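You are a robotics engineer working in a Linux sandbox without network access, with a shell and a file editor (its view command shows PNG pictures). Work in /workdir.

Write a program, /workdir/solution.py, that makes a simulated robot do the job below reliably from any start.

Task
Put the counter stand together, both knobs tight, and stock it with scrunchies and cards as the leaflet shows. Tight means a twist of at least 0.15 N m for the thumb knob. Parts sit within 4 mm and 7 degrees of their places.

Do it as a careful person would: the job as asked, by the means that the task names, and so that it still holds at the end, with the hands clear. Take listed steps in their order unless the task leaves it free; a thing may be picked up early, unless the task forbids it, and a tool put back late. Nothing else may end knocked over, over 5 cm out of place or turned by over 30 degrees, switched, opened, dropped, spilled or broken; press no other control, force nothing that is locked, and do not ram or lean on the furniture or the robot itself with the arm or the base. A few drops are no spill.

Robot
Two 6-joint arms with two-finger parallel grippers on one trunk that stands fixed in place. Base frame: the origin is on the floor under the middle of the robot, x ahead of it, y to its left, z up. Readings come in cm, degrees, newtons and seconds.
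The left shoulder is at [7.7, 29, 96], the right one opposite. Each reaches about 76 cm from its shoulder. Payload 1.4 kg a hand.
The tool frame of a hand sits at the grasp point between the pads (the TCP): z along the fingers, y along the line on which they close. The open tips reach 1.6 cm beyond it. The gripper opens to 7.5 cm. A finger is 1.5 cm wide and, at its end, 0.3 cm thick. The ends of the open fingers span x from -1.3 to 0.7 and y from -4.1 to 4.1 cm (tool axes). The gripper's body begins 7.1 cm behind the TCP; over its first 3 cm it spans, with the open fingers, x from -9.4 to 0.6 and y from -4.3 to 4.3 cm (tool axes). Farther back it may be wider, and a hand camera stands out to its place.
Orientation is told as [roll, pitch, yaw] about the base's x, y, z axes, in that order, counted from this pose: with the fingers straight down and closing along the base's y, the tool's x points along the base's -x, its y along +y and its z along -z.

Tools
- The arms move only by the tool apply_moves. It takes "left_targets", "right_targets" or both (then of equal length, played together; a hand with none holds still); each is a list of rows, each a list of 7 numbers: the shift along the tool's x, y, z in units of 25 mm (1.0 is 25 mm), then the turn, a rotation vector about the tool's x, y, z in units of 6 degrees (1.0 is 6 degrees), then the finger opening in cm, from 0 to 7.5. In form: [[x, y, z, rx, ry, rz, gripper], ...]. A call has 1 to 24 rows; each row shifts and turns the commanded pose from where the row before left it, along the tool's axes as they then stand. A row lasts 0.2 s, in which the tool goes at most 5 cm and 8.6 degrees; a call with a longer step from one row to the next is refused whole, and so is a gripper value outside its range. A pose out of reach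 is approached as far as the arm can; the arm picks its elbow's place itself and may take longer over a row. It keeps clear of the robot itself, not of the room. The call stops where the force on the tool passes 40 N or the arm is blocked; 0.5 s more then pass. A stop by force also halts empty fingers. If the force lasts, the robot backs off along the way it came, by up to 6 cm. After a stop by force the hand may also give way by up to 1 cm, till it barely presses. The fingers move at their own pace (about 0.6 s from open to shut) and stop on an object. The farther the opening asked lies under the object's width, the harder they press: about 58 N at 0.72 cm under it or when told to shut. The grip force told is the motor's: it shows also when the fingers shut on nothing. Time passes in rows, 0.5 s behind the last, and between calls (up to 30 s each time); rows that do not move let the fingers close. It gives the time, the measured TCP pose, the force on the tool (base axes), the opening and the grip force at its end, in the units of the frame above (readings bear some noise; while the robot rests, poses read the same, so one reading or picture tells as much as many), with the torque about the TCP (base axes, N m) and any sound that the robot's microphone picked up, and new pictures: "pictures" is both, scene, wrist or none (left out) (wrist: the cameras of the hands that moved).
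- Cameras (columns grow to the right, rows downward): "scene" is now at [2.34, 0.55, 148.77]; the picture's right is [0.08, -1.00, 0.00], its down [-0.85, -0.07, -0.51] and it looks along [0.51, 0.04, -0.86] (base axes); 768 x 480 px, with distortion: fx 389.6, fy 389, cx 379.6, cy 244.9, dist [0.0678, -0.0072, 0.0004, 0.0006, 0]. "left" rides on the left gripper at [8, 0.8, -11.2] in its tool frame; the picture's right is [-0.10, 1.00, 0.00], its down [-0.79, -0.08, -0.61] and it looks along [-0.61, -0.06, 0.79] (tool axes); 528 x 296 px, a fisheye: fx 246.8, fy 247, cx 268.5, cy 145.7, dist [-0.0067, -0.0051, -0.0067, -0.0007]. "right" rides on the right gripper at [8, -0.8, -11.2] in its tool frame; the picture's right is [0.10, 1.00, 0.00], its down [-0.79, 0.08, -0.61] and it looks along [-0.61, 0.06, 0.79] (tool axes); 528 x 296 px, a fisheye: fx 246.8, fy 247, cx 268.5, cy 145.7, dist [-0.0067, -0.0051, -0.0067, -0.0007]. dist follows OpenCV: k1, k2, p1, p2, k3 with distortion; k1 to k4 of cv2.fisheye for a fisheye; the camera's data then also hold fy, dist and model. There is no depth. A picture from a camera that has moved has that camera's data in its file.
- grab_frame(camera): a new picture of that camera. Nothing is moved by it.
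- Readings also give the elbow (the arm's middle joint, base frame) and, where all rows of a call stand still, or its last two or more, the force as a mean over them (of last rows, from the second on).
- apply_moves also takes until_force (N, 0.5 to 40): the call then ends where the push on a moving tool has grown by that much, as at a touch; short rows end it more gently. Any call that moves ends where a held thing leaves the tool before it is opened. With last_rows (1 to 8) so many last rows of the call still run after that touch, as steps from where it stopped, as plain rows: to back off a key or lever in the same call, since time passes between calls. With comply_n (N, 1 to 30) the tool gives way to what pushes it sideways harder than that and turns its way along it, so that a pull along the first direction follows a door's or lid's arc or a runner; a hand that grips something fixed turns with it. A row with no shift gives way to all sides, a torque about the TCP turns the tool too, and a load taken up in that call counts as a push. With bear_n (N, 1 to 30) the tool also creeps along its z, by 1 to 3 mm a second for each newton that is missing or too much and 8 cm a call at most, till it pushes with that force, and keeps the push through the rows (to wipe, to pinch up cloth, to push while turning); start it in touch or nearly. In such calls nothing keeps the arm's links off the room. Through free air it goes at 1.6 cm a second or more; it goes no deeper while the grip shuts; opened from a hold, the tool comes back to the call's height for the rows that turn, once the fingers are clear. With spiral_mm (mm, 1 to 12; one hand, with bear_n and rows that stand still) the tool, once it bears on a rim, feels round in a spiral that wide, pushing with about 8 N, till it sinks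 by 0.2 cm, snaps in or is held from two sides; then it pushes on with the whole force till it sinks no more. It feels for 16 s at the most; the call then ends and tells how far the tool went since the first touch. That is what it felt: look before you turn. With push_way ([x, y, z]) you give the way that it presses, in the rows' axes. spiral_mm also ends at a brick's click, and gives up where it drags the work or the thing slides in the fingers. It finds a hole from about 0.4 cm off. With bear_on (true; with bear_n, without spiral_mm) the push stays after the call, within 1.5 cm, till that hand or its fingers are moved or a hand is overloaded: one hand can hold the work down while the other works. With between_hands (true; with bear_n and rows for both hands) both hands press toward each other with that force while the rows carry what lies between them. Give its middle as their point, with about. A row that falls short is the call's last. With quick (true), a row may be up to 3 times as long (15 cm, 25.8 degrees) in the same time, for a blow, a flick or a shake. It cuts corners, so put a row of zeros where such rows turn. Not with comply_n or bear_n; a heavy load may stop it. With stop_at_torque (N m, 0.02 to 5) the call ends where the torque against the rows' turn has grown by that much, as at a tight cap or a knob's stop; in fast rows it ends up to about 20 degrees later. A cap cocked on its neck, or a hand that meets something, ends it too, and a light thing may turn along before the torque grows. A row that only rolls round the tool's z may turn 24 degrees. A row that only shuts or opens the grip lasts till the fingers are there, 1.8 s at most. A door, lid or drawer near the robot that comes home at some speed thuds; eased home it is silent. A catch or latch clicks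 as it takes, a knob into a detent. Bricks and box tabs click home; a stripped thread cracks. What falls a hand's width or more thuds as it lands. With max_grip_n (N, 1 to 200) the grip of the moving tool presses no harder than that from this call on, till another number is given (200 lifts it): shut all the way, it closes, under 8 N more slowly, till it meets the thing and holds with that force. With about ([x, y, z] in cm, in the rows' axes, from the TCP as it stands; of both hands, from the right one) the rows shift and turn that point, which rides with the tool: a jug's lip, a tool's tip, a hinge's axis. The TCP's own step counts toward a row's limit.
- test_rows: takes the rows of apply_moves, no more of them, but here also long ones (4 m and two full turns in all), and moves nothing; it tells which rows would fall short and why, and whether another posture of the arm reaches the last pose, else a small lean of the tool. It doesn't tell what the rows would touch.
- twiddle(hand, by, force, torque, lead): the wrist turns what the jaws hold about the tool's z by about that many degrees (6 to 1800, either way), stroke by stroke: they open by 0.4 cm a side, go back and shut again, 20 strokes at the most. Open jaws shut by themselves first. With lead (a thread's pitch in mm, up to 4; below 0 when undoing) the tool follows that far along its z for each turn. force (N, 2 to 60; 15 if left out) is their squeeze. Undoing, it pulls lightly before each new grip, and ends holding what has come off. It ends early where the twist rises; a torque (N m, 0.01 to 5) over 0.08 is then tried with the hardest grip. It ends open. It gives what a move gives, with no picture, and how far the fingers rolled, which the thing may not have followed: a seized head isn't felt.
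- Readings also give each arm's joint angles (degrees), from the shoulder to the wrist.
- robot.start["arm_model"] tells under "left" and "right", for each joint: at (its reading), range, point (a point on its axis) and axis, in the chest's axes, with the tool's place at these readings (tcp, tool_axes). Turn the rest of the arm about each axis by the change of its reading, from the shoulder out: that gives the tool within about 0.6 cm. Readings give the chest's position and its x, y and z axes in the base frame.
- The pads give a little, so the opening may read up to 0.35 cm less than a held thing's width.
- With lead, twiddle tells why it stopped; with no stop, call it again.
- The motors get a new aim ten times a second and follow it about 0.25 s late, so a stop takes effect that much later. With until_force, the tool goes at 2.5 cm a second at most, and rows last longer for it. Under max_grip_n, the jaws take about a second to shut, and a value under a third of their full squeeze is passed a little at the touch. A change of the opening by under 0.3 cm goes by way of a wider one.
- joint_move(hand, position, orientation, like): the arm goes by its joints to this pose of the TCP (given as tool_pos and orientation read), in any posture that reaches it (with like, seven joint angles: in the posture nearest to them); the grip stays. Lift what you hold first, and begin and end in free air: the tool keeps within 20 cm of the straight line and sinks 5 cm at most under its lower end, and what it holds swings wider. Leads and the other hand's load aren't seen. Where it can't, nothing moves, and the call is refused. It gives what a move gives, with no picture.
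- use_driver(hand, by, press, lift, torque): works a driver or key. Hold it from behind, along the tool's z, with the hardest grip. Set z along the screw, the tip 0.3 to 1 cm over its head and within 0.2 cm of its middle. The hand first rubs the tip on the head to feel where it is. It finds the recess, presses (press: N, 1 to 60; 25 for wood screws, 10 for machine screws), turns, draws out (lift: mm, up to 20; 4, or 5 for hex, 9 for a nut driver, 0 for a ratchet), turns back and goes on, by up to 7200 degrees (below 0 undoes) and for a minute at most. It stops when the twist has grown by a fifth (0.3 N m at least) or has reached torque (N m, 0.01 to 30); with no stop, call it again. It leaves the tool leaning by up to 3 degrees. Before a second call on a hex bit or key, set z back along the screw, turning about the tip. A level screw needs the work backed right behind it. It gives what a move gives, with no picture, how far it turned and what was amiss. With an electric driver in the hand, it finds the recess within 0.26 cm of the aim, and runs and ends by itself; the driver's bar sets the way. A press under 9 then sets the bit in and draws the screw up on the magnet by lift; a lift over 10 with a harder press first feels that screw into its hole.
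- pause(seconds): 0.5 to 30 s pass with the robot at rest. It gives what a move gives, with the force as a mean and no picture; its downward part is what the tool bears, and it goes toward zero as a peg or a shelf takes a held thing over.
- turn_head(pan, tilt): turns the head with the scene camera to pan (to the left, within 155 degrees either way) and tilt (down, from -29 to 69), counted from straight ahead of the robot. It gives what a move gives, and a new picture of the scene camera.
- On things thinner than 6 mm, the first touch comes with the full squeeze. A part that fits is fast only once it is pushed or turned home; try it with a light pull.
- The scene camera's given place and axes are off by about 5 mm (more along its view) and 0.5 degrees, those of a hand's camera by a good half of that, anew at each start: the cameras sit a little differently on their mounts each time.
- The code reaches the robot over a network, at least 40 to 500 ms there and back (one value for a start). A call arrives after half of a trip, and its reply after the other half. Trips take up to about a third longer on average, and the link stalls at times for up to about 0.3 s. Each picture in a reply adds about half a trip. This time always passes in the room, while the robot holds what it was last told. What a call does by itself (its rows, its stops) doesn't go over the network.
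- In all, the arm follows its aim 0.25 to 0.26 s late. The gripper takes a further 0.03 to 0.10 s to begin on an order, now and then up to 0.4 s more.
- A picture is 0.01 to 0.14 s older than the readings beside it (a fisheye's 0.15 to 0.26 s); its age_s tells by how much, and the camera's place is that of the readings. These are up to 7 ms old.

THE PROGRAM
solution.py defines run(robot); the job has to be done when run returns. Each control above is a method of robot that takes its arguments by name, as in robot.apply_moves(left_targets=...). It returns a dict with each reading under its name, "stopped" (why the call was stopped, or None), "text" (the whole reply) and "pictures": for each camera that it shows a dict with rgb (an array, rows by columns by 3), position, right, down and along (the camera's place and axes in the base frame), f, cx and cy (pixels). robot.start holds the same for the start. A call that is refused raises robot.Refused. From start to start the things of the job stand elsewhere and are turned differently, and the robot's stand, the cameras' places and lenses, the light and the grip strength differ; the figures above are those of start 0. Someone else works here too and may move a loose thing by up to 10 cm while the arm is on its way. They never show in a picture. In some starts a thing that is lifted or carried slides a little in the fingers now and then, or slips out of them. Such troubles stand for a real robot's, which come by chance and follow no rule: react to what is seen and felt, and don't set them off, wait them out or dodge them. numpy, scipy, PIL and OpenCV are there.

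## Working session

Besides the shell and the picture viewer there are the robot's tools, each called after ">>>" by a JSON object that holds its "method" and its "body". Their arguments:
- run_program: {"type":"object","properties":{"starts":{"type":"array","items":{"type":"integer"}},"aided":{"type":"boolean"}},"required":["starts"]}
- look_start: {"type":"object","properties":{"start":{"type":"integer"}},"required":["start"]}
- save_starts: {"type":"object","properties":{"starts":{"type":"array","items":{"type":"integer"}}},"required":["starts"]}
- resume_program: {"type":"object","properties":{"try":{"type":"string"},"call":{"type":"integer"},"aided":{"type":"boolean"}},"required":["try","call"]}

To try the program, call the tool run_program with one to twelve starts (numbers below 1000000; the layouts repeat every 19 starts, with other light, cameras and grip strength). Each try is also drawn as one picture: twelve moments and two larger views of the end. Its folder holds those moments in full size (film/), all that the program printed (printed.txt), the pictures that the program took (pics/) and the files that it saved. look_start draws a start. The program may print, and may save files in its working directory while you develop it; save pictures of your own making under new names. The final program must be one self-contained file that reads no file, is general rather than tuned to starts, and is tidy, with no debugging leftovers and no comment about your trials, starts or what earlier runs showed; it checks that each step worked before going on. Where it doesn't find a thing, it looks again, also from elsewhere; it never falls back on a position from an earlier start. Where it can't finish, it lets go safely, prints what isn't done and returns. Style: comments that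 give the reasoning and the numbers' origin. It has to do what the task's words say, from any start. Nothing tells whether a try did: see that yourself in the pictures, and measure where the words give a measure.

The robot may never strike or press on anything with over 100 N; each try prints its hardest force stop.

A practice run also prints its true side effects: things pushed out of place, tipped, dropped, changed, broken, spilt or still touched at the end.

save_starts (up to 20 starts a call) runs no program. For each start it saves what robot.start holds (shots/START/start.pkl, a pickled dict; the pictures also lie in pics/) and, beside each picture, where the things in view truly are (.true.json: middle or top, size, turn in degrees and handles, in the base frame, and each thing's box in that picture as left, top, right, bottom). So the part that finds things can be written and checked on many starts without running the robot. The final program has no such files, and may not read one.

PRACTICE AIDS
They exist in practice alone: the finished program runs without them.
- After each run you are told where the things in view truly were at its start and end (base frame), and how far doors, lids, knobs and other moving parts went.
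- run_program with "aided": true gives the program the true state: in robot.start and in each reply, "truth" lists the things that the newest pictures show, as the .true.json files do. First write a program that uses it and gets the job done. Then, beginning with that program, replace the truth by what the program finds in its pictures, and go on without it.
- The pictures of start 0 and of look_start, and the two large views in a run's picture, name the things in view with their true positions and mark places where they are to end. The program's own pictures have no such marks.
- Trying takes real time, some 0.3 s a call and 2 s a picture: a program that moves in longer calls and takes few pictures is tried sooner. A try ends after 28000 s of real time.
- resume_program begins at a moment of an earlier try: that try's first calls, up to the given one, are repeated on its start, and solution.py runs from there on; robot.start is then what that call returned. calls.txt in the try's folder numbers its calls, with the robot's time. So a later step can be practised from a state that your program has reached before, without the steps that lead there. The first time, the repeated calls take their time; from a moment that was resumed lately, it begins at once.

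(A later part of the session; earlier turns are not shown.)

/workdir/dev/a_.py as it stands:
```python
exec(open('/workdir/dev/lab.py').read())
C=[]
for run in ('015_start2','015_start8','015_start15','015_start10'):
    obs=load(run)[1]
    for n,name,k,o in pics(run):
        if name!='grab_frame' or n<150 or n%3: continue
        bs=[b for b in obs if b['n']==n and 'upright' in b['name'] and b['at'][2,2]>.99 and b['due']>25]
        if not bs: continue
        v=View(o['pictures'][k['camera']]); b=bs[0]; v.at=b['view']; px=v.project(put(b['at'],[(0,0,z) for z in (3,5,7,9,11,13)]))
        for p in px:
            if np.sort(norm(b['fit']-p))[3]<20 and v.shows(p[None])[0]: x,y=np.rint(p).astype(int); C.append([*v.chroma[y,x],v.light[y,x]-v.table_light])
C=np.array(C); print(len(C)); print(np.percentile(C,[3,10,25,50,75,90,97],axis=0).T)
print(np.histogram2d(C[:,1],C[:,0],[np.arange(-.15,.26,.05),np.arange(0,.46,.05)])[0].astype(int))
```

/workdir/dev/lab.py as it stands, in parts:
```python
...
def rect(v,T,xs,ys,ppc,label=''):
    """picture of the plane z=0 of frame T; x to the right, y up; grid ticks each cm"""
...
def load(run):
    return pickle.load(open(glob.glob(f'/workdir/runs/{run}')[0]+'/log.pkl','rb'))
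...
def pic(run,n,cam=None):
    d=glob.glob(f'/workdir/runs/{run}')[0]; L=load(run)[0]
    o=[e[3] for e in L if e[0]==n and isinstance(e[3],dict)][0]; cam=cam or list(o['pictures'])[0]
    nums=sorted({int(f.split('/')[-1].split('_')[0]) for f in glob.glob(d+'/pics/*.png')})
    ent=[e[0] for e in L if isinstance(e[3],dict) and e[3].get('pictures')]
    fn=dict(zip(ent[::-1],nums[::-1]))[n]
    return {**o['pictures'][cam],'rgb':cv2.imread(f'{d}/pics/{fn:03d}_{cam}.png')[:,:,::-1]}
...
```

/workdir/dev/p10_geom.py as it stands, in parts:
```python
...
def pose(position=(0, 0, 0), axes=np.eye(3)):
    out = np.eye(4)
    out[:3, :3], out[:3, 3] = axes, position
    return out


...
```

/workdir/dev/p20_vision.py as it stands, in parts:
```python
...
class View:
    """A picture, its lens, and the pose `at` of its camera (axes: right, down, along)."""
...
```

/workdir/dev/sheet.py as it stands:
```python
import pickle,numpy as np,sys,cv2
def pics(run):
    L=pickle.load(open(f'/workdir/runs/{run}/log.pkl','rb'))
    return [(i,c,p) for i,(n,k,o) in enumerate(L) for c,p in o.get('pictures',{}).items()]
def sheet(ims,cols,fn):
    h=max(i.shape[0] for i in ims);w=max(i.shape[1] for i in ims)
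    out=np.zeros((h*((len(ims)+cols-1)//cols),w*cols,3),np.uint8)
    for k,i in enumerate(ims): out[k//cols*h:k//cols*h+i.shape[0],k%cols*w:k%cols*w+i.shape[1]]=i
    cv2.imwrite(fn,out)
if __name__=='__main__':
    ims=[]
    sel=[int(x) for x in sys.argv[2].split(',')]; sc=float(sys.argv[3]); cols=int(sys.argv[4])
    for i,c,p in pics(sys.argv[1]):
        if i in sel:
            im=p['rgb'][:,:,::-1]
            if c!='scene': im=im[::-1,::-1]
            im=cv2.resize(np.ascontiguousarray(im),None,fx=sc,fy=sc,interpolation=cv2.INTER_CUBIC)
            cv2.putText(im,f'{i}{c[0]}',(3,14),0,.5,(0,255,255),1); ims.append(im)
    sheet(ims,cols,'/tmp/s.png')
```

```bash
cd /workdir/dev && cat p20_vision.py; cat fr.py E ed.py
```

```text
# ---------------------------------------------------------------- pictures
# A colour is the pair log(R/G), log(B/G) less that of the table top in the same
# picture, which takes out shade and colour cast. Each class is a line between two
# such pairs (its paler and its deeper look) and a tolerance round that line.
COLOURS = {
    "table": ((0.03, 0.02), (-0.07, -0.04), 0.07),
    "white": ((0.15, 0.07), (0.22, 0.13), 0.07),
    "warm": ((0.22, 0.08), (0.31, 0.0), 0.06),  # white in the light that the plinth throws back
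    "wood": ((0.40, -0.22), (0.60, -0.62), 0.13),
    "pink": ((0.68, 0.33), (1.25, 0.62), 0.19),
    "purple": ((0.52, 0.80), (0.80, 1.30), 0.24),
    "teal": ((-0.45, 0.10), (-2.50, 0.18), 0.19),
    "yellow": ((0.36, -0.90), (0.50, -2.60), 0.19),
    "red": ((1.15, 0.12), (2.50, 0.20), 0.24),
    "orange": ((0.76, -0.45), (1.05, -1.15), 0.19),
    "green": ((-0.32, -0.38), (-1.20, -1.20), 0.24),
    "blue": ((-0.20, 0.50), (-0.80, 0.90), 0.24),
}


def sample(image, pixels):
    """Bilinear look-up; pixels has the shape (rows, columns, 2)."""
    return cv2.remap(image, pixels.astype(np.float32), None, cv2.INTER_LINEAR,
                     borderMode=cv2.BORDER_REPLICATE)


def disc(radius):
    return cv2.getStructuringElement(cv2.MORPH_ELLIPSE, (2 * radius + 1,) * 2)


class View:
    """A picture, its lens, and the pose `at` of its camera (axes: right, down, along)."""

    def __init__(self, picture):
        self.rgb = picture["rgb"].astype(np.float32)
        axes = np.c_[picture["right"], picture["down"], picture["along"]]
        self.at = pose(picture["position"], Rotation.from_matrix(axes).as_matrix())
        self.told = self.at
        self.focal = np.array([picture["f"], picture["fy"]])
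        self.centre = np.array([picture["cx"], picture["cy"]])
        self.dist = np.array(picture["dist"], float)
        self.fisheye = picture["model"] == "fisheye"
        self.hidden = np.ones(self.rgb.shape[:2], np.uint8)
        self.hidden[3:-3, 3:-3] = 0
        if self.fisheye:  # its picture is a circle as wide as the frame
            rows, columns = np.indices(self.hidden.shape)
            self.hidden[np.hypot(columns - self.centre[0], rows - self.centre[1]) > 255] = 1
        self.soft = cv2.GaussianBlur(self.rgb, (0, 0), 0.7)
        logs = np.log(self.soft + 3)
        self.light = np.log(self.soft.mean(2) + 3)
        chroma = logs[..., ::2] - logs[..., 1:2]
        table = np.array([-0.18, -0.15], np.float32)
        for reach in (0.14, 0.07):
            near = (norm(chroma - table) < reach) & (self.soft[..., 1] > 50)
            if near.sum() > 500:
                table = np.median(chroma[near], 0)
        self.chroma = chroma - table
        self.table_light = np.percentile(self.light[near], 75) if near.any() else np.log(130)
        self.cache = {}

    def colour(self, name):
        """How well each pixel fits a class, from 0 to 1."""
        if name not in self.cache:
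            if name == "any":
                out = np.ones_like(self.light)
            elif name == "black":  # the fingers
                out = (self.table_light - 0.45 - self.light) / 0.3
            elif name == "dark":  # darker than all round it, as a hole is
                around = cv2.morphologyEx(self.light, cv2.MORPH_CLOSE, np.ones((31, 31)))
                out = (around - self.light) / 0.5 - 0.3
            else:
                pale, deep, tolerance = (np.float32(v) for v in COLOURS[name])
                line = deep - pale
                part = np.clip((self.chroma - pale) @ line / (line @ line), 0, 1)
                out = 2 - 1.5 * norm(self.chroma - pale - part[..., None] * line) / tolerance
                # The grippers are as colourless as the white parts, but far darker.
                dimmest = -0.95 if name in ("white", "warm") else -2.0
                out = np.minimum(out, (self.light - self.table_light - dimmest) / 0.25)
                if name == "white":  # burnt-out white has lost the picture's colour cast
                    glare = (self.light - min(self.table_light + 0.15, np.log(200))) / 0.15
                    out = np.max([out, self.colour("warm"), np.minimum(glare, 3 - norm(self.chroma - deep) / 0.06)], 0)
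            self.cache[name] = np.clip(out, 0, 1).astype(np.float32)
        return self.cache[name]

    def slope(self, name, blur):
        """Gradient of a blurred class, scaled so that a clean border gives 1."""
        if (name, blur) not in self.cache:
            image = self.light if name == "light" else self.colour(name)
            down, right = np.gradient(cv2.GaussianBlur(image, (0, 0), blur))
            self.cache[name, blur] = np.dstack([right, down]) * np.float32(2.5 * blur)
        return self.cache[name, blur]

    def lens(self, points):
        """Pixels of points given in the camera's axes."""
        k = self.dist
        if self.fisheye:
            off = np.arctan2(norm(points[..., :2]), points[..., 2])[..., None]
            flat = unit(points[..., :2]) * off * np.polyval([*k[::-1], 1], np.minimum(off, 1.3) ** 2)
        else:
            flat = np.clip(points[..., :2] / np.maximum(points[..., 2:], 1e-3), -2, 2)
            square = (flat ** 2).sum(-1, keepdims=True)
            skew = k[[3, 2]]
            flat = flat * (np.polyval([k[4], k[1], k[0], 1], square) + 2 * (flat @ skew)[..., None]) + square * skew
        return flat * self.focal + self.centre

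    def project(self, points):
        return self.lens(put(inv(self.at), points))

    def rays(self, pixels):
        flat = goal = (np.asarray(pixels, float) - self.centre) / self.focal
        for _ in range(8):  # the distortion is mild, so plain iteration undoes it
            off = norm(flat)[..., None]
            ray = np.concatenate([unit(flat) * np.sin(off), np.cos(off)] if self.fisheye
                                 else [flat, np.ones_like(off)], -1)
            flat = flat + goal - (self.lens(ray) - self.centre) / self.focal
        return unit(ray) @ self.at[:3, :3].T

    def on_level(self, pixels, height):
        rays = self.rays(pixels)
        return self.at[:3, 3] + rays * (height - self.at[2, 3]) / np.minimum(rays[..., 2:], -1e-3)

    def shows(self, pixels):
        columns, rows = np.clip(np.rint(pixels), 0, np.array(self.hidden.shape[::-1]) - 1).astype(int).T
        return self.hidden[rows, columns] == 0


# ---------------------------------------------------------------- shapes

class Shape:
    """Convex solids and flat marks, kept as short pieces of edge.

    A piece is a row of five vectors: its middle, its extent, the normals of the two
    faces that meet there, and a direction that points out of the coloured area.
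    """

    def __init__(self, pieces=np.zeros((0, 5, 3)), colours=(), solids=()):
        self.pieces, self.colours, self.solids = np.array(pieces), np.array(colours, "U8"), list(solids)

    def __add__(self, other):
        return Shape(np.r_[self.pieces, other.pieces], np.r_[self.colours, other.colours],
                     self.solids + other.solids)

    def placed(self, at):
        pieces = self.pieces @ at[:3, :3].T
        pieces[:, 0] += at[:3, 3]
        back = inv(at)
        return Shape(pieces, self.colours, [(planes @ back, put(at, corners)) for planes, corners in self.solids])

    def bulk(self, at=np.eye(4)):
        """The solids alone, placed."""
        return Shape(solids=self.solids).placed(at)

    def corners(self):
        return np.concatenate([corners for _, corners in self.solids])

    def near(self, points, margin):
        """The solids that come within a margin of the points' bounding box."""
        low, high = points.min(0) - margin, points.max(0) + margin
        return Shape(solids=[(planes, corners) for planes, corners in self.solids
                             if (corners.max(0) > low).all() and (corners.min(0) < high).all()])

    def entry(self, eye, points):
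        """Where rays from eye through points first enter a solid; 1 is at the point."""
        first = np.full(len(points), np.inf)
        for planes, _ in self.solids:
            rate = planes[:, :3] @ (points - eye).T + 1e-12
            cut = -(planes[:, :3] @ eye + planes[:, 3])[:, None] / rate
            enter = np.where(rate < 0, cut, 0).max(0)
            hit = (enter > 0) & (enter < np.where(rate > 0, cut, np.inf).min(0))
            first[hit] = np.minimum(first, enter)[hit]
        return first

    def gap(self, points):
        """A lower bound of each point's distance from the solids."""
        gaps = [(planes[:, :3] @ points.T + planes[:, 3:]).max(0) for planes, _ in self.solids]
        return np.min(gaps + [np.full(len(points), np.inf)], 0)


def cut_up(start, end, *vectors):
    count = int(np.ceil(norm(end - start) / 0.35))
    return [[start + (end - start) * (i + 0.5) / count, (end - start) / count, *vectors] for i in range(count)]


def solid(colour, corners):
    """The convex hull of the corners; with no colour it only hides and blocks."""
    hull = ConvexHull(corners)
    pieces = []
    for face, neighbours in enumerate(hull.neighbors if colour else ()):
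        for corner, other in enumerate(neighbours):
            a, b = hull.equations[[face, other], :3]
            if face < other and a @ b < 0.9999:
                pieces += cut_up(*hull.points[np.delete(hull.simplices[face], corner)], a, b, unit(a + b))
    return Shape(np.reshape(pieces, (-1, 5, 3)), [colour] * len(pieces),
                 [(np.unique(hull.equations.round(6), axis=0), hull.points[hull.vertices])])


def box(colour, xs, ys, zs):
    return solid(colour, list(itertools.product(xs, ys, zs)))


def ring(radius, height=0.0, count=20):
    angles = (np.arange(count) + 0.5) * 2 * np.pi / count
    return np.c_[radius * np.cos(angles), radius * np.sin(angles), np.full(count, height)]


def turned(colour, *profile):
    """A round solid from (radius, height) pairs."""
    return solid(colour, np.concatenate([ring(*pair) for pair in profile]))


def mark(colour, corners, normal=EZ):
    """A hole or a label on a face; the corners go anticlockwise round the normal."""
    corners = np.array(corners, float)
    pieces = []
    for start, end in zip(corners, np.roll(corners, -1, 0)):
        pieces += cut_up(start, end, normal, normal, unit(np.cross(end - start, normal)))
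    return Shape(pieces, [colour] * len(pieces))


# ---------------------------------------------------------------- fitting shapes to pictures

class Outline:
    """The pieces of a shape's edge that a view should show, and how they move with a twist."""

    def __init__(self, view, shape, at, cover):
        self.view = view
        to_camera = inv(view.at) @ at
        eye = inv(to_camera)[:3, 3]
        middle, extent, face_a, face_b, out = shape.pieces.transpose(1, 0, 2)
        sight = unit(eye - middle)
        a, b = (sight * face_a).sum(1), (sight * face_b).sum(1)
        flat = (face_a == face_b).all(1)
        # Light comes from above: a bar's top shows against its own dim sides, and a white
        # side that is only a few pixels high takes on the colour of the table.
        brighter = (face_a - face_b) @ at[2, :3]
        lit = np.isin(shape.colours, ("white", "wood")) & (abs((face_a * face_b).sum(1)) < 0.1) & (abs(brighter) > 0.7)
        crease = lit & (a > 0) & (b > 0)
        sliver = lit & (shape.colours == "white") & (np.where((a > b)[:, None], face_a, face_b) @ at[2, :3] < 0.3)
        sliver &= np.maximum(a, b) * view.focal[0] < 3.5 * norm(eye - middle)
        out = np.where(crease[:, None], (face_b - face_a) * brighter[:, None], out)
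        keep = np.where(flat, a > 0.2, (a * b < 0) & ~sliver | crease)
        keep = np.flatnonzero(keep & view.shows(view.lens(put(to_camera, middle))))
        middle, extent, flat = middle[keep], extent[keep], (flat | crease)[keep]
        side = unit(np.cross(extent, sight[keep]))
        side *= np.sign((side * out[keep]).sum(1))[:, None]
        # An outer edge counts only where the shape itself is not behind it.
        clear = shape.entry(eye, middle + 0.06 * side) > np.where(flat, 0.98, 1e9)
        clear &= cover.entry(view.at[:3, 3], put(at, middle)) > 1 - 0.3 / norm(eye - middle)
        for margin in (-0.013, 0.013):  # three pixels either way
            beside = middle + margin * side * norm(eye - middle)[:, None]
            clear &= cover.entry(view.at[:3, 3], put(at, beside)) > 0.97
        pixels = view.lens(put(to_camera, middle))
        along = (view.lens(put(to_camera, middle + 0.01 * extent)) - pixels) * 100
        normals = unit(along)[:, ::-1] * [1, -1]
        normals *= np.sign(((view.lens(put(to_camera, middle + 0.01 * side)) - pixels) * normals).sum(1))[:, None]
        self.pixels, self.normals, self.points = pixels[clear], normals[clear], middle[clear]
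        self.colours = shape.colours[keep][clear]
        self.weights = np.minimum(norm(along[clear]) / 3, 1)  # pieces under 3 px share their evidence
        self.flow = np.stack([view.lens(put(moved(to_camera, step), self.points)) - self.pixels
                              for step in np.eye(6) * 1e-4], -1) * 1e4

    def scores(self, twists, blur):
        """The share of the outline that lies on a border of the right colour, for each twist."""
        total = np.zeros(len(twists))
        thin = 1 + len(self.pixels) // 250
        for name in set(self.colours):
            pick = np.flatnonzero(self.colours == name)[::thin]
            pixels = (self.pixels[pick, :, None] + self.flow[pick] @ twists.T + 0.5).astype(int)
            cells = tuple(np.clip(pixels[:, 1 - i], 0, size - 1) for i, size in enumerate(self.view.light.shape))
            border, shade = (np.einsum("ntk,nk->nt", self.view.slope(image, blur)[cells], self.normals[pick])
                             for image in (name, "light"))
            # A step in brightness counts a little too: white on a white wall has nothing else.
            total += thin * self.weights[pick] @ np.maximum(-border, np.minimum(2 * abs(shade), 0.4))
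        return total / max(self.weights.sum(), 3)

    def edges(self, reach):
        """Per piece: pixels to the likeliest edge, the trust in it, and whether both sides have its colour."""
        steps = np.arange(-reach - 3, reach + 3.1, 0.5)
        line = self.pixels[:, None] + steps[:, None] * self.normals[:, None]
        rgb = sample(self.view.soft, line)
        fits = np.zeros(line.shape[:2])
        for name in set(self.colours):
            fits[self.colours == name] = sample(self.view.colour(name), line[self.colours == name])
        change = norm(rgb[:, 7:-5] - rgb[:, 5:-7])
        contrast = norm(rgb[:, 9:-3] - rgb[:, 3:-9]) / (norm(rgb[:, 6:-6]) + 30)
        inside, outside = np.maximum(fits[:, :-12], fits[:, 3:-9]), fits[:, 12:]
        trust = np.clip(contrast / 0.15 - 0.2, 0, 1) * inside * (1 - 0.6 * outside)
        before, here, after = change[:, :-2], change[:, 1:-1], change[:, 2:]
        trust = trust[:, 1:-1] * (here >= before) * (here > after)
        best = (trust * (contrast[:, 1:-1] + 0.1) * np.exp(-(steps[7:-7] / reach) ** 2)).argmax(1)
        before, here, after, trust = (v[np.arange(len(best)), best] for v in (before, here, after, trust))
        peak = np.clip((after - before) / (4 * here - 2 * before - 2 * after + 1e-9), -1, 1)
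        blended = np.minimum(inside, outside)[:, inside.shape[1] // 2] > 0.3
        return steps[7 + best] + 0.5 * peak, trust, blended


class Fit:
    """The pose `at` of a shape that best explains a view, given a guess and its covariance.

    A random search on blurred colour maps gets within a pixel or two; least squares on
    the sharp edges does the rest. `due` is the length of outline that should show, in
    pieces, and `match` the share of it that was found. `rough` is how far, in cm, a true
    outline may stray from the shape's.
    """

    def __init__(self, view, shape, guess, doubt, cover, rough=0.0):
        self.view, self.shape, self.guess, self.stiffness = view, shape, guess, np.linalg.inv(doubt)
        self.cover = cover.near(np.vstack([put(guess, shape.corners()), view.at[:3, 3]]), 2)
        self.at, self.doubt, self.match, self.due = guess, doubt, 0.0, 0.0
        rough *= view.focal[0] / norm(guess[:3, 3] - view.at[:3, 3])
        self.search(doubt)
        for reach, slack in ((4, 1.5), (3, 0.8), (2.5, 0.5)):
            self.refine(reach + round(rough), slack + rough, 1 + rough)

    def search(self, doubt):
        random = np.random.default_rng(0)
        for _ in range(7):
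            outline = Outline(self.view, self.shape, self.at, self.cover)
            if not len(outline.pixels):
                return
            wander = np.sqrt(((outline.flow @ doubt) * outline.flow).sum() / len(outline.pixels))
            if wander < 1.5:
                return
            twists = random.standard_normal((600, 6)) @ np.linalg.cholesky(doubt).T * 1.2
            twists[0] = 0
            score = outline.scores(twists, 1.5 if wander < 7 else 3 if wander < 16 else 6)
            away = twists + twist_to(self.guess, self.at)
            score = score / max(score.max(), 0.4) - 0.004 * ((away @ self.stiffness) * away).sum(1)
            best = twists[np.argsort(-score)[:25]]
            self.at = moved(self.at, best[0])
            doubt = 0.6 * np.cov(best.T) + 0.03 * doubt

    def refine(self, reach, slack, error):
        """One round of matching edges. Neighbours err together, hence a whole pixel of error."""
        outline = Outline(self.view, self.shape, self.at, self.cover)
        if not len(outline.pixels):
            self.match = self.due = 0.0
            return
        offset, trust, blended = outline.edges(reach)
        rate = np.einsum("nk,nki->ni", outline.normals, outline.flow)
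        away, step = twist_to(self.guess, self.at), np.zeros(6)
        for _ in range(6):
            weight = outline.weights * trust / (1 + ((offset - rate @ step) / slack) ** 2) / error ** 2
            self.doubt = np.linalg.inv((rate.T * weight) @ rate + self.stiffness)
            step = self.doubt @ (rate.T @ (weight * offset) - self.stiffness @ away)
        self.at = moved(self.at, step)
        found = (abs(offset - rate @ step) < 1.3 * error) & (trust > 0.15)
        self.due = outline.weights @ np.where(blended & ~found, 0.25, 1)
        self.match = outline.weights @ found / self.due


#!/usr/bin/env python3
"""fr.py [-s scale] [-c cols] [-n name] [-w cropw] run:n,n-m ... ; prints the fits of things matching -p"""
from show import *
import argparse
P=argparse.ArgumentParser(); P.add_argument('-s',type=float,default=1); P.add_argument('-c',type=int,default=3); P.add_argument('-n'); P.add_argument('-p'); P.add_argument('-w',type=int,default=160); P.add_argument('x',nargs='+'); A=P.parse_args()
ims=[]
for x in A.x:
    run,sel=x.split(':'); run=run.replace('.','_start'); S=set()
    for s in sel.split(','):
        s=[int(v) for v in s.split('-')]; S|=set(range(s[0],s[-1]+1))
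    for im in frames(run,S,A.s,A.n,A.w): cv2.putText(im,run.split('start')[1],(3,30),0,.45,(0,255,255),1); ims.append(im)
    if A.p: print(run,' '.join(f"{b['n']}{b['cam'][0]}:{b['name'].split()[-1][:2]} m{b['match']:.2f} d{b['due']:.0f} s{b['surprise']:.0f}|" for b in pickle.load(open(f'/workdir/runs/{run}/log.pkl','rb'))[1] if b['n'] in S and any(p in b['name'] for p in A.p.split(',')) and b['due']>0))
sheet(ims,A.c,'/tmp/s.png'); print(len(ims))
#!/bin/sh
cd /workdir/dev; python3 -c "import sys; sys.path.insert(0,'.'); from ed import *; exec(sys.stdin.read())"
import glob
def sub(old,new,count=1):
    hits=[f for f in sorted(glob.glob('/workdir/dev/p[0-9][0-9]_*.py')) if old in open(f).read()]
    assert len(hits)==1 and (count==0 or open(hits[0]).read().count(old)==count),(hits,old[:80])
    s=open(hits[0]).read(); open(hits[0],'w').write(s.replace(old,new))
def func(name,new,cls=None):
    """replaces a def or class (by name) with new text"""
    import ast
    hits=[]
    for f in sorted(glob.glob('/workdir/dev/p[0-9][0-9]_*.py')):
        t=ast.parse(open(f).read())
        for top in t.body:
            for n in [top]+(top.body if isinstance(top,ast.ClassDef) else []):
                if getattr(n,'name',None)==name and (cls is None or getattr(top,'name',None)==cls): hits.append((f,min([n.lineno]+[d.lineno for d in n.decorator_list]),n.end_lineno))
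    assert len(hits)==1,(name,hits)
    f,a,b=hits[0]; L=open(f).read().split('\n')
    L[a-1:b+(new=='')]=new.strip('\n').split('\n') if new else []; open(f,'w').write('\n'.join(L))
```

```bash
cd /workdir/runs && grep -l -E "slipped|left the tool" */debug.txt | head -20; grep -h -B1 -A1 -E "slipped|left the tool" */debug.txt | cut -c1-260 | head -60; ls 035_start12; df -h /workdir | tail -1
```

```text
014_start13/debug.txt
026_start16/debug.txt
[120 180s] CHECKPOINT right wood post
[130 195s]   > apply_moves stopped in row 7 (left hand): the held thing left the tool; the commanded pose is now the measured one
[130 195s] TROUBLE left white upright the white upright slipped out
[134 203s] CHECKPOINT left white upright
--
[441 902s] CHECKPOINT 
[444 914s]   > apply_moves stopped in row 20 (right hand): the held thing left the tool; the commanded pose is now the measured one
[446 915s] 13 2.48 [-0.05 -0.11 -0.09] [ 0.64 -0.9  -0.22] [ -9.02   2.24 -32.76] [ 0.    0.04 -0.06  0.06 -0.    0.02] [] stopped in row 20 (right hand): the held thing left the tool; the commanded pose is now the measured one
[446 915s] CHECKPOINT 
calls.txt
ck792.pkl
ck837.pkl
ck863.pkl
ck895.pkl
ck923.pkl
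debug.txt
film
film.png
log.pkl
pics
printed.txt
solution.py
/dev/vda        252G  3.2G   79G   4% /
```

```bash
cd /workdir/dev && cat show.py lab.py | cut -c1-220; ls ../runs/035_start12/pics | head -8; grep -v "  >" ../runs/035_start12/debug.txt | cut -c1-170 | head -50
```

```text
#!/usr/bin/env python3
"""show.py run a-b[,c] [scale] [cols] [name filter -> crop round it] [cropw]"""
import sys,pickle,glob,cv2,numpy as np,os
sys.path.insert(0,'/workdir/dev')
from sheet import sheet
def frames(run,sel,sc=1.0,name=None,cw=160):
    d=glob.glob(f'/workdir/runs/{run}')[0]
    log,obs=pickle.load(open(d+'/log.pkl','rb'))
    files=sorted(glob.glob(d+'/pics/*.png'),key=lambda f:int(os.path.basename(f).split('_')[0]))
    nums=sorted({int(os.path.basename(f).split('_')[0]) for f in files})
    ent=[(n,o) for n,_,k,o in log if isinstance(o,dict) and o.get('pictures')]
    ims=[]
    for (n,o),fn in list(zip(ent[::-1],nums[::-1]))[::-1]:
        if n not in sel: continue
        for c in o['pictures']:
            im=cv2.imread(f'{d}/pics/{fn:03d}_{c}.png'); my=[b for b in obs if b['n']==n and b['cam']==c]
            im=cv2.resize(im,None,fx=sc,fy=sc,interpolation=cv2.INTER_CUBIC if sc>=1 else cv2.INTER_AREA)
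            for b in my if not os.environ.get('RAW') else []:
                for key,col in ((('guess',(0,255,255)),) if os.environ.get('GUESS') else ())+(('fit',(255,0,0) if b['good'] else (0,0,255)),):
                    for p in b[key]:
                        x,y=np.rint((p+.5)*sc-.5).astype(int); im[y:y+1+(sc>1.4),x:x+1+(sc>1.4)]=col
            lab=f'{n}{c[0]}'
            if name:
                m=[b for b in my if name in b['name'] and len(b['fit'])]
                if not m: continue
                x,y=(m[-1]['fit'].min(0)+m[-1]['fit'].max(0))/2
                im=cv2.getRectSubPix(im,(int(cw*sc),int(cw*.75*sc)),(float(x*sc),float(y*sc))); lab+=f" m{m[-1]['match']:.2f} d{m[-1]['due']:.0f} s{m[-1]['surprise']:.0f}"
            elif c=='scene' and not os.environ.get('FULL'): im=cv2.getRectSubPix(im,(int(528*sc),int(296*sc)),(384*sc,225*sc))
            if c!='scene': im=im[::-1,::-1]
            im=np.ascontiguousarray(im); cv2.putText(im,lab,(3,14),0,.5,(0,255,255),1); ims.append(im)
    return ims
if __name__=='__main__':
    a=sys.argv[1:]+[None]*6; sel=set()
    for s in a[1].split(','):
        s=[int(x) for x in s.split('-')]; sel|=set(range(s[0],s[-1]+1))
    ims=[]
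    for d in sorted(glob.glob('/workdir/runs/'+a[0])):
        for im in frames(os.path.basename(d),sel,float(a[2] or 1),a[4],int(a[5] or 160)):
            cv2.putText(im,d.split('start')[1],(3,30),0,.45,(0,255,255),1); ims.append(im)
    sheet(ims,int(a[3] or 3),'/tmp/s.png'); print(len(ims))
import sys,pickle,glob,json,time
sys.path.insert(0,'/workdir/dev')
from sheet import sheet
for f in sorted(glob.glob('/workdir/dev/p[0-9][0-9]_*.py')): exec(compile(open(f).read(),f,'exec'))
np.set_printoptions(precision=2,suppress=True,linewidth=200)
def draw(view,items,sc=1.0,label='',crop=None):
    im=cv2.resize(view.rgb[:,:,::-1].astype(np.uint8),None,fx=sc,fy=sc,interpolation=cv2.INTER_CUBIC)
    for shape,at,col in items:
        o=Outline(view,shape,at,Shape())
        for p in o.pixels:
            x,y=np.rint((p+.5)*sc-.5).astype(int); im[y:y+1+(sc>2),x:x+1+(sc>2)]=col
    if crop is not None:
        (x,y),w,h=crop; im=cv2.getRectSubPix(im,(int(w*sc),int(h*sc)),(float(x*sc),float(y*sc)))
    if view.fisheye: im=im[::-1,::-1]
    im=np.ascontiguousarray(im); cv2.putText(im,label,(3,14),0,.5,(0,255,255),1)
    return im
def true_pose(t):
    n=t['name'];c=np.array(t['centre'])
    if 'upright' in n: return pose(c)@turn(EZ,t['yaw']+180)@turn(EY,90)@shift(z=-8.6)
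    return shift(c[0],c[1],t['foot_top_z'][0])@turn(EZ,t['yaw']+90)
def rect(v,T,xs,ys,ppc,label=''):
    """picture of the plane z=0 of frame T; x to the right, y up; grid ticks each cm"""
    X,Y=np.meshgrid(np.arange(xs[0],xs[1],1/ppc),np.arange(ys[1],ys[0],-1/ppc))
    im=cv2.remap(v.rgb,v.project(put(T,np.dstack([X,Y,0*X]))).astype(np.float32),None,cv2.INTER_CUBIC).clip(0,255).astype(np.uint8)[:,:,::-1].copy()
    for x in range(int(np.ceil(xs[0])),int(xs[1])+1):
        for y in range(int(np.ceil(ys[0])),int(ys[1])+1):
            cv2.circle(im,(int(round((x-xs[0])*ppc)),int(round((ys[1]-y)*ppc))),2 if x%5==0 and y%5==0 else 1,(0,0,255) if x==0 or y==0 else (255,0,0),-1)
    cv2.putText(im,label,(3,14),0,.5,(0,255,255),1)
    return im
def load(run):
    return pickle.load(open(glob.glob(f'/workdir/runs/{run}')[0]+'/log.pkl','rb'))
def reading(o,h):
    return pose(o[h+'_tool_pos'],Rotation.from_euler('xyz',o[h+'_orientation'],degrees=True).as_matrix())@tool_axes(0)
def track(L,h):
    """yields n, commanded poses of the call, reading"""
    aim=None
    for n,name,k,o in L:
        if not isinstance(o,dict): continue
        if name=='joint_move' and k['hand']==h:
            aim=pose(k['position'],Rotation.from_euler('xyz',k['orientation'],degrees=True).as_matrix())@tool_axes(0); yield n,[aim],reading(o,h),o
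        elif name=='apply_moves' and h+'_targets' in k and aim is not None:
            A=[]
            for r in k[h+'_targets']:
                aim=moved(aim,np.r_[np.array(r[:3])*2.5,np.array(r[3:6])*6*DEG]); A.append(aim)
            yield n,A,reading(o,h),o
class Fake:
    Refused=Exception
def ck(run,n,robot=None):
    class U(pickle.Unpickler):
        def persistent_load(s,i): return robot if i=='robot' else globals()[i]
    return U(open(glob.glob(f'/workdir/runs/{run}')[0]+f'/ck{n}.pkl','rb')).load()
def pic(run,n,cam=None):
    d=glob.glob(f'/workdir/runs/{run}')[0]; L=load(run)[0]
    o=[e[3] for e in L if e[0]==n and isinstance(e[3],dict)][0]; cam=cam or list(o['pictures'])[0]
    nums=sorted({int(f.split('/')[-1].split('_')[0]) for f in glob.glob(d+'/pics/*.png')})
    ent=[e[0] for e in L if isinstance(e[3],dict) and e[3].get('pictures')]
    fn=dict(zip(ent[::-1],nums[::-1]))[n]
    return {**o['pictures'][cam],'rgb':cv2.imread(f'{d}/pics/{fn:03d}_{cam}.png')[:,:,::-1]}
def explain(view,shape,at,cover,sc=4,w=140,h=70,label=''):
    o=Outline(view,shape,at,cover); e=o.edges(2.5); off,tr=e[:2]
    im=cv2.resize(view.rgb[:,:,::-1].astype(np.uint8),None,fx=sc,fy=sc,interpolation=cv2.INTER_CUBIC)
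    for i,(p,n,a,t) in enumerate(zip(o.pixels,o.normals,off,tr)):
        P=lambda p: tuple(np.rint((p+.5)*sc-.5).astype(int))
        if t>.15: cv2.line(im,P(p),P(p+a*n),(0,255,255),1)
        cv2.circle(im,P(p),1,(255,0,0) if t>.15 and abs(a)<1.3 else (0,200,0) if len(e)>2 and e[2][i]>.5 else (0,0,255),-1)
    c=(o.pixels.min(0)+o.pixels.max(0))/2
    im=cv2.getRectSubPix(im,(int(w*sc),int(h*sc)),(float(c[0]*sc),float(c[1]*sc)))
    im=np.ascontiguousarray(im[::-1,::-1] if view.fisheye else im); cv2.putText(im,label,(3,14),0,.5,(0,255,255),1)
    return im
def pics(run):
    d=glob.glob(f'/workdir/runs/{run}')[0]; L=load(run)[0]
    nums=sorted({int(f.split('/')[-1].split('_')[0]) for f in glob.glob(d+'/pics/*.png')})
    ent=[e[0] for e in L if isinstance(e[3],dict) and e[3].get('pictures')]
    fn=dict(zip(ent[::-1],nums[::-1]))
    for n,name,k,o in L:
        if isinstance(o,dict):
            if o.get('pictures'): o={**o,'pictures':{c:{**p,'rgb':cv2.imread(f'{d}/pics/{fn[n]:03d}_{c}.png')[:,:,::-1]} for c,p in o['pictures'].items()}}
            yield n,name,k,o
def surveyed(run):
    it=pics(run); f=Fake(); f.start=next(it)[3]; r=Job(f)
    for n,name,k,o in it:
        for a in r.arms: a.note(o)
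        if name=='turn_head': break
    f.turn_head=lambda **k:o
    v=r.turn_head(0,0); r.survey(v); return r,v
856_left.json
856_left.png
860_right.json
860_right.png
864_right.json
864_right.png
872_right.json
872_right.png
[792 0s] CHECKPOINT orange card
[803 1514s] slid orange card [12.32 -1.21] 25.46 [-0.09 -0.42  0.04] [-8.2  0.8  1.4]
[807 1519s] rack [-0.61 -0.29  0.03  0.05 -0.05 -1.13] [([44.6, 3.3, 94.2], [91.2, 97.2], -90.0), ([60.1, -33.0, 78.8], [74.6, 83.1], -61.0), ([50.5, -29.1, 78.8], [74.6,
[821 1548s] card [-4.92  0.09  0.12 -0.13 -0.44  0.48]
[823 1551s] card [-3.86  0.04  0.4   0.02  0.44  0.13]
[827 1558s] card [-1.23  0.28  0.19  0.13 -0.06  0.37]
[831 1563s] hangs [-1.12 -0.07 -0.33 -1.41 -1.22 -0.54] [([39.3, 5.9, 88.0], [83.7, 92.3], -91.0)]
[837 1578s] hangs [ 0.17 -0.11 -0.3  -1.74 -1.11 -0.12] [([40.7, 5.9, 87.9], [83.6, 92.3], -90.0)]
[837 1578s] CHECKPOINT green card
[848 1602s] card [-4.55 -0.05 -0.    0.71  0.19 -0.19]
[850 1604s] card [-3.94  0.15  0.29  0.19  0.51  0.39]
[853 1610s] card [-1.63  0.12  0.22 -0.12  0.97  0.32]
[857 1615s] hangs [-1.24 -0.01 -0.36 -0.87 -1.13 -0.09] [([39.1, 0.8, 88.0], [83.7, 92.3], -90.0)]
[863 1628s] hangs [ 0.09 -0.11 -0.36 -2.95 -1.16 -0.42] [([40.5, 0.8, 87.9], [83.6, 92.3], -90.0)]
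[863 1628s] CHECKPOINT red card
[877 1664s] card [-4.86  0.3   0.36  0.56  2.85  0.12]
[879 1667s] card [-3.76  0.14  0.08 -0.11  0.62  0.1 ]
[885 1677s] card [-1.58 -0.27  0.24 -0.23  0.58  0.12]
[889 1683s] hangs [-1.22  0.08 -0.3   1.96 -0.41  4.93] [([39.2, 11.0, 87.9], [83.6, 92.3], -85.0)]
[895 1697s] hangs [-0.2   0.2  -0.24  4.77  0.   -0.  ] [([40.3, 11.0, 87.9], [83.5, 92.3], -90.0)]
[895 1697s] CHECKPOINT blue card
[907 1723s] card [-4.5   0.07  0.03  0.14 -0.96  0.64]
[909 1726s] card [-3.58  0.02  0.32 -0.08  0.01  0.44]
[913 1733s] card [-1.47 -0.03  0.3  -0.07  1.8  -0.21]
[917 1738s] hangs [-1.14  0.18 -0.2   4.23 -0.02 -0.15] [([39.2, -4.5, 87.9], [83.5, 92.3], -91.0)]
[923 1752s] hangs [ 0.1   0.17 -0.18  4.7   0.06 -0.21] [([40.5, -4.6, 87.9], [83.5, 92.4], -91.0)]
[923 1752s] CHECKPOINT end
[923 1752s] cpu 11.82
```

```bash
cd /workdir/dev && cat > /tmp/a.py <<'E'
from lab import *
L,obs=load('035_start12')
ims=[]
for n in (831,923):
    b=[b for b in obs if b['n']==n and 'rail' in b['name']][-1]
    v=View(pic('035_start12',n)); v.at=b['view']
    T=b['at']@pose((-1.19,0,0),np.array([[0,-1,0],[0,0,1],[-1,0,0]]).T)
    ims.append(rect(v,T,(-14,14),(-2,4),36,f"{n} m{b['match']:.2f}"))
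im=np.vstack(ims)
v2=cv2.resize(pic('035_start12',923)['rgb'][::-1,::-1,::-1],(im.shape[1],int(im.shape[1]*296/528)))
cv2.imwrite('/tmp/s.png',np.vstack([im,v2]))
E
cp /tmp/a.py a_.py; python3 a_.py
```

```text
(no output)
```

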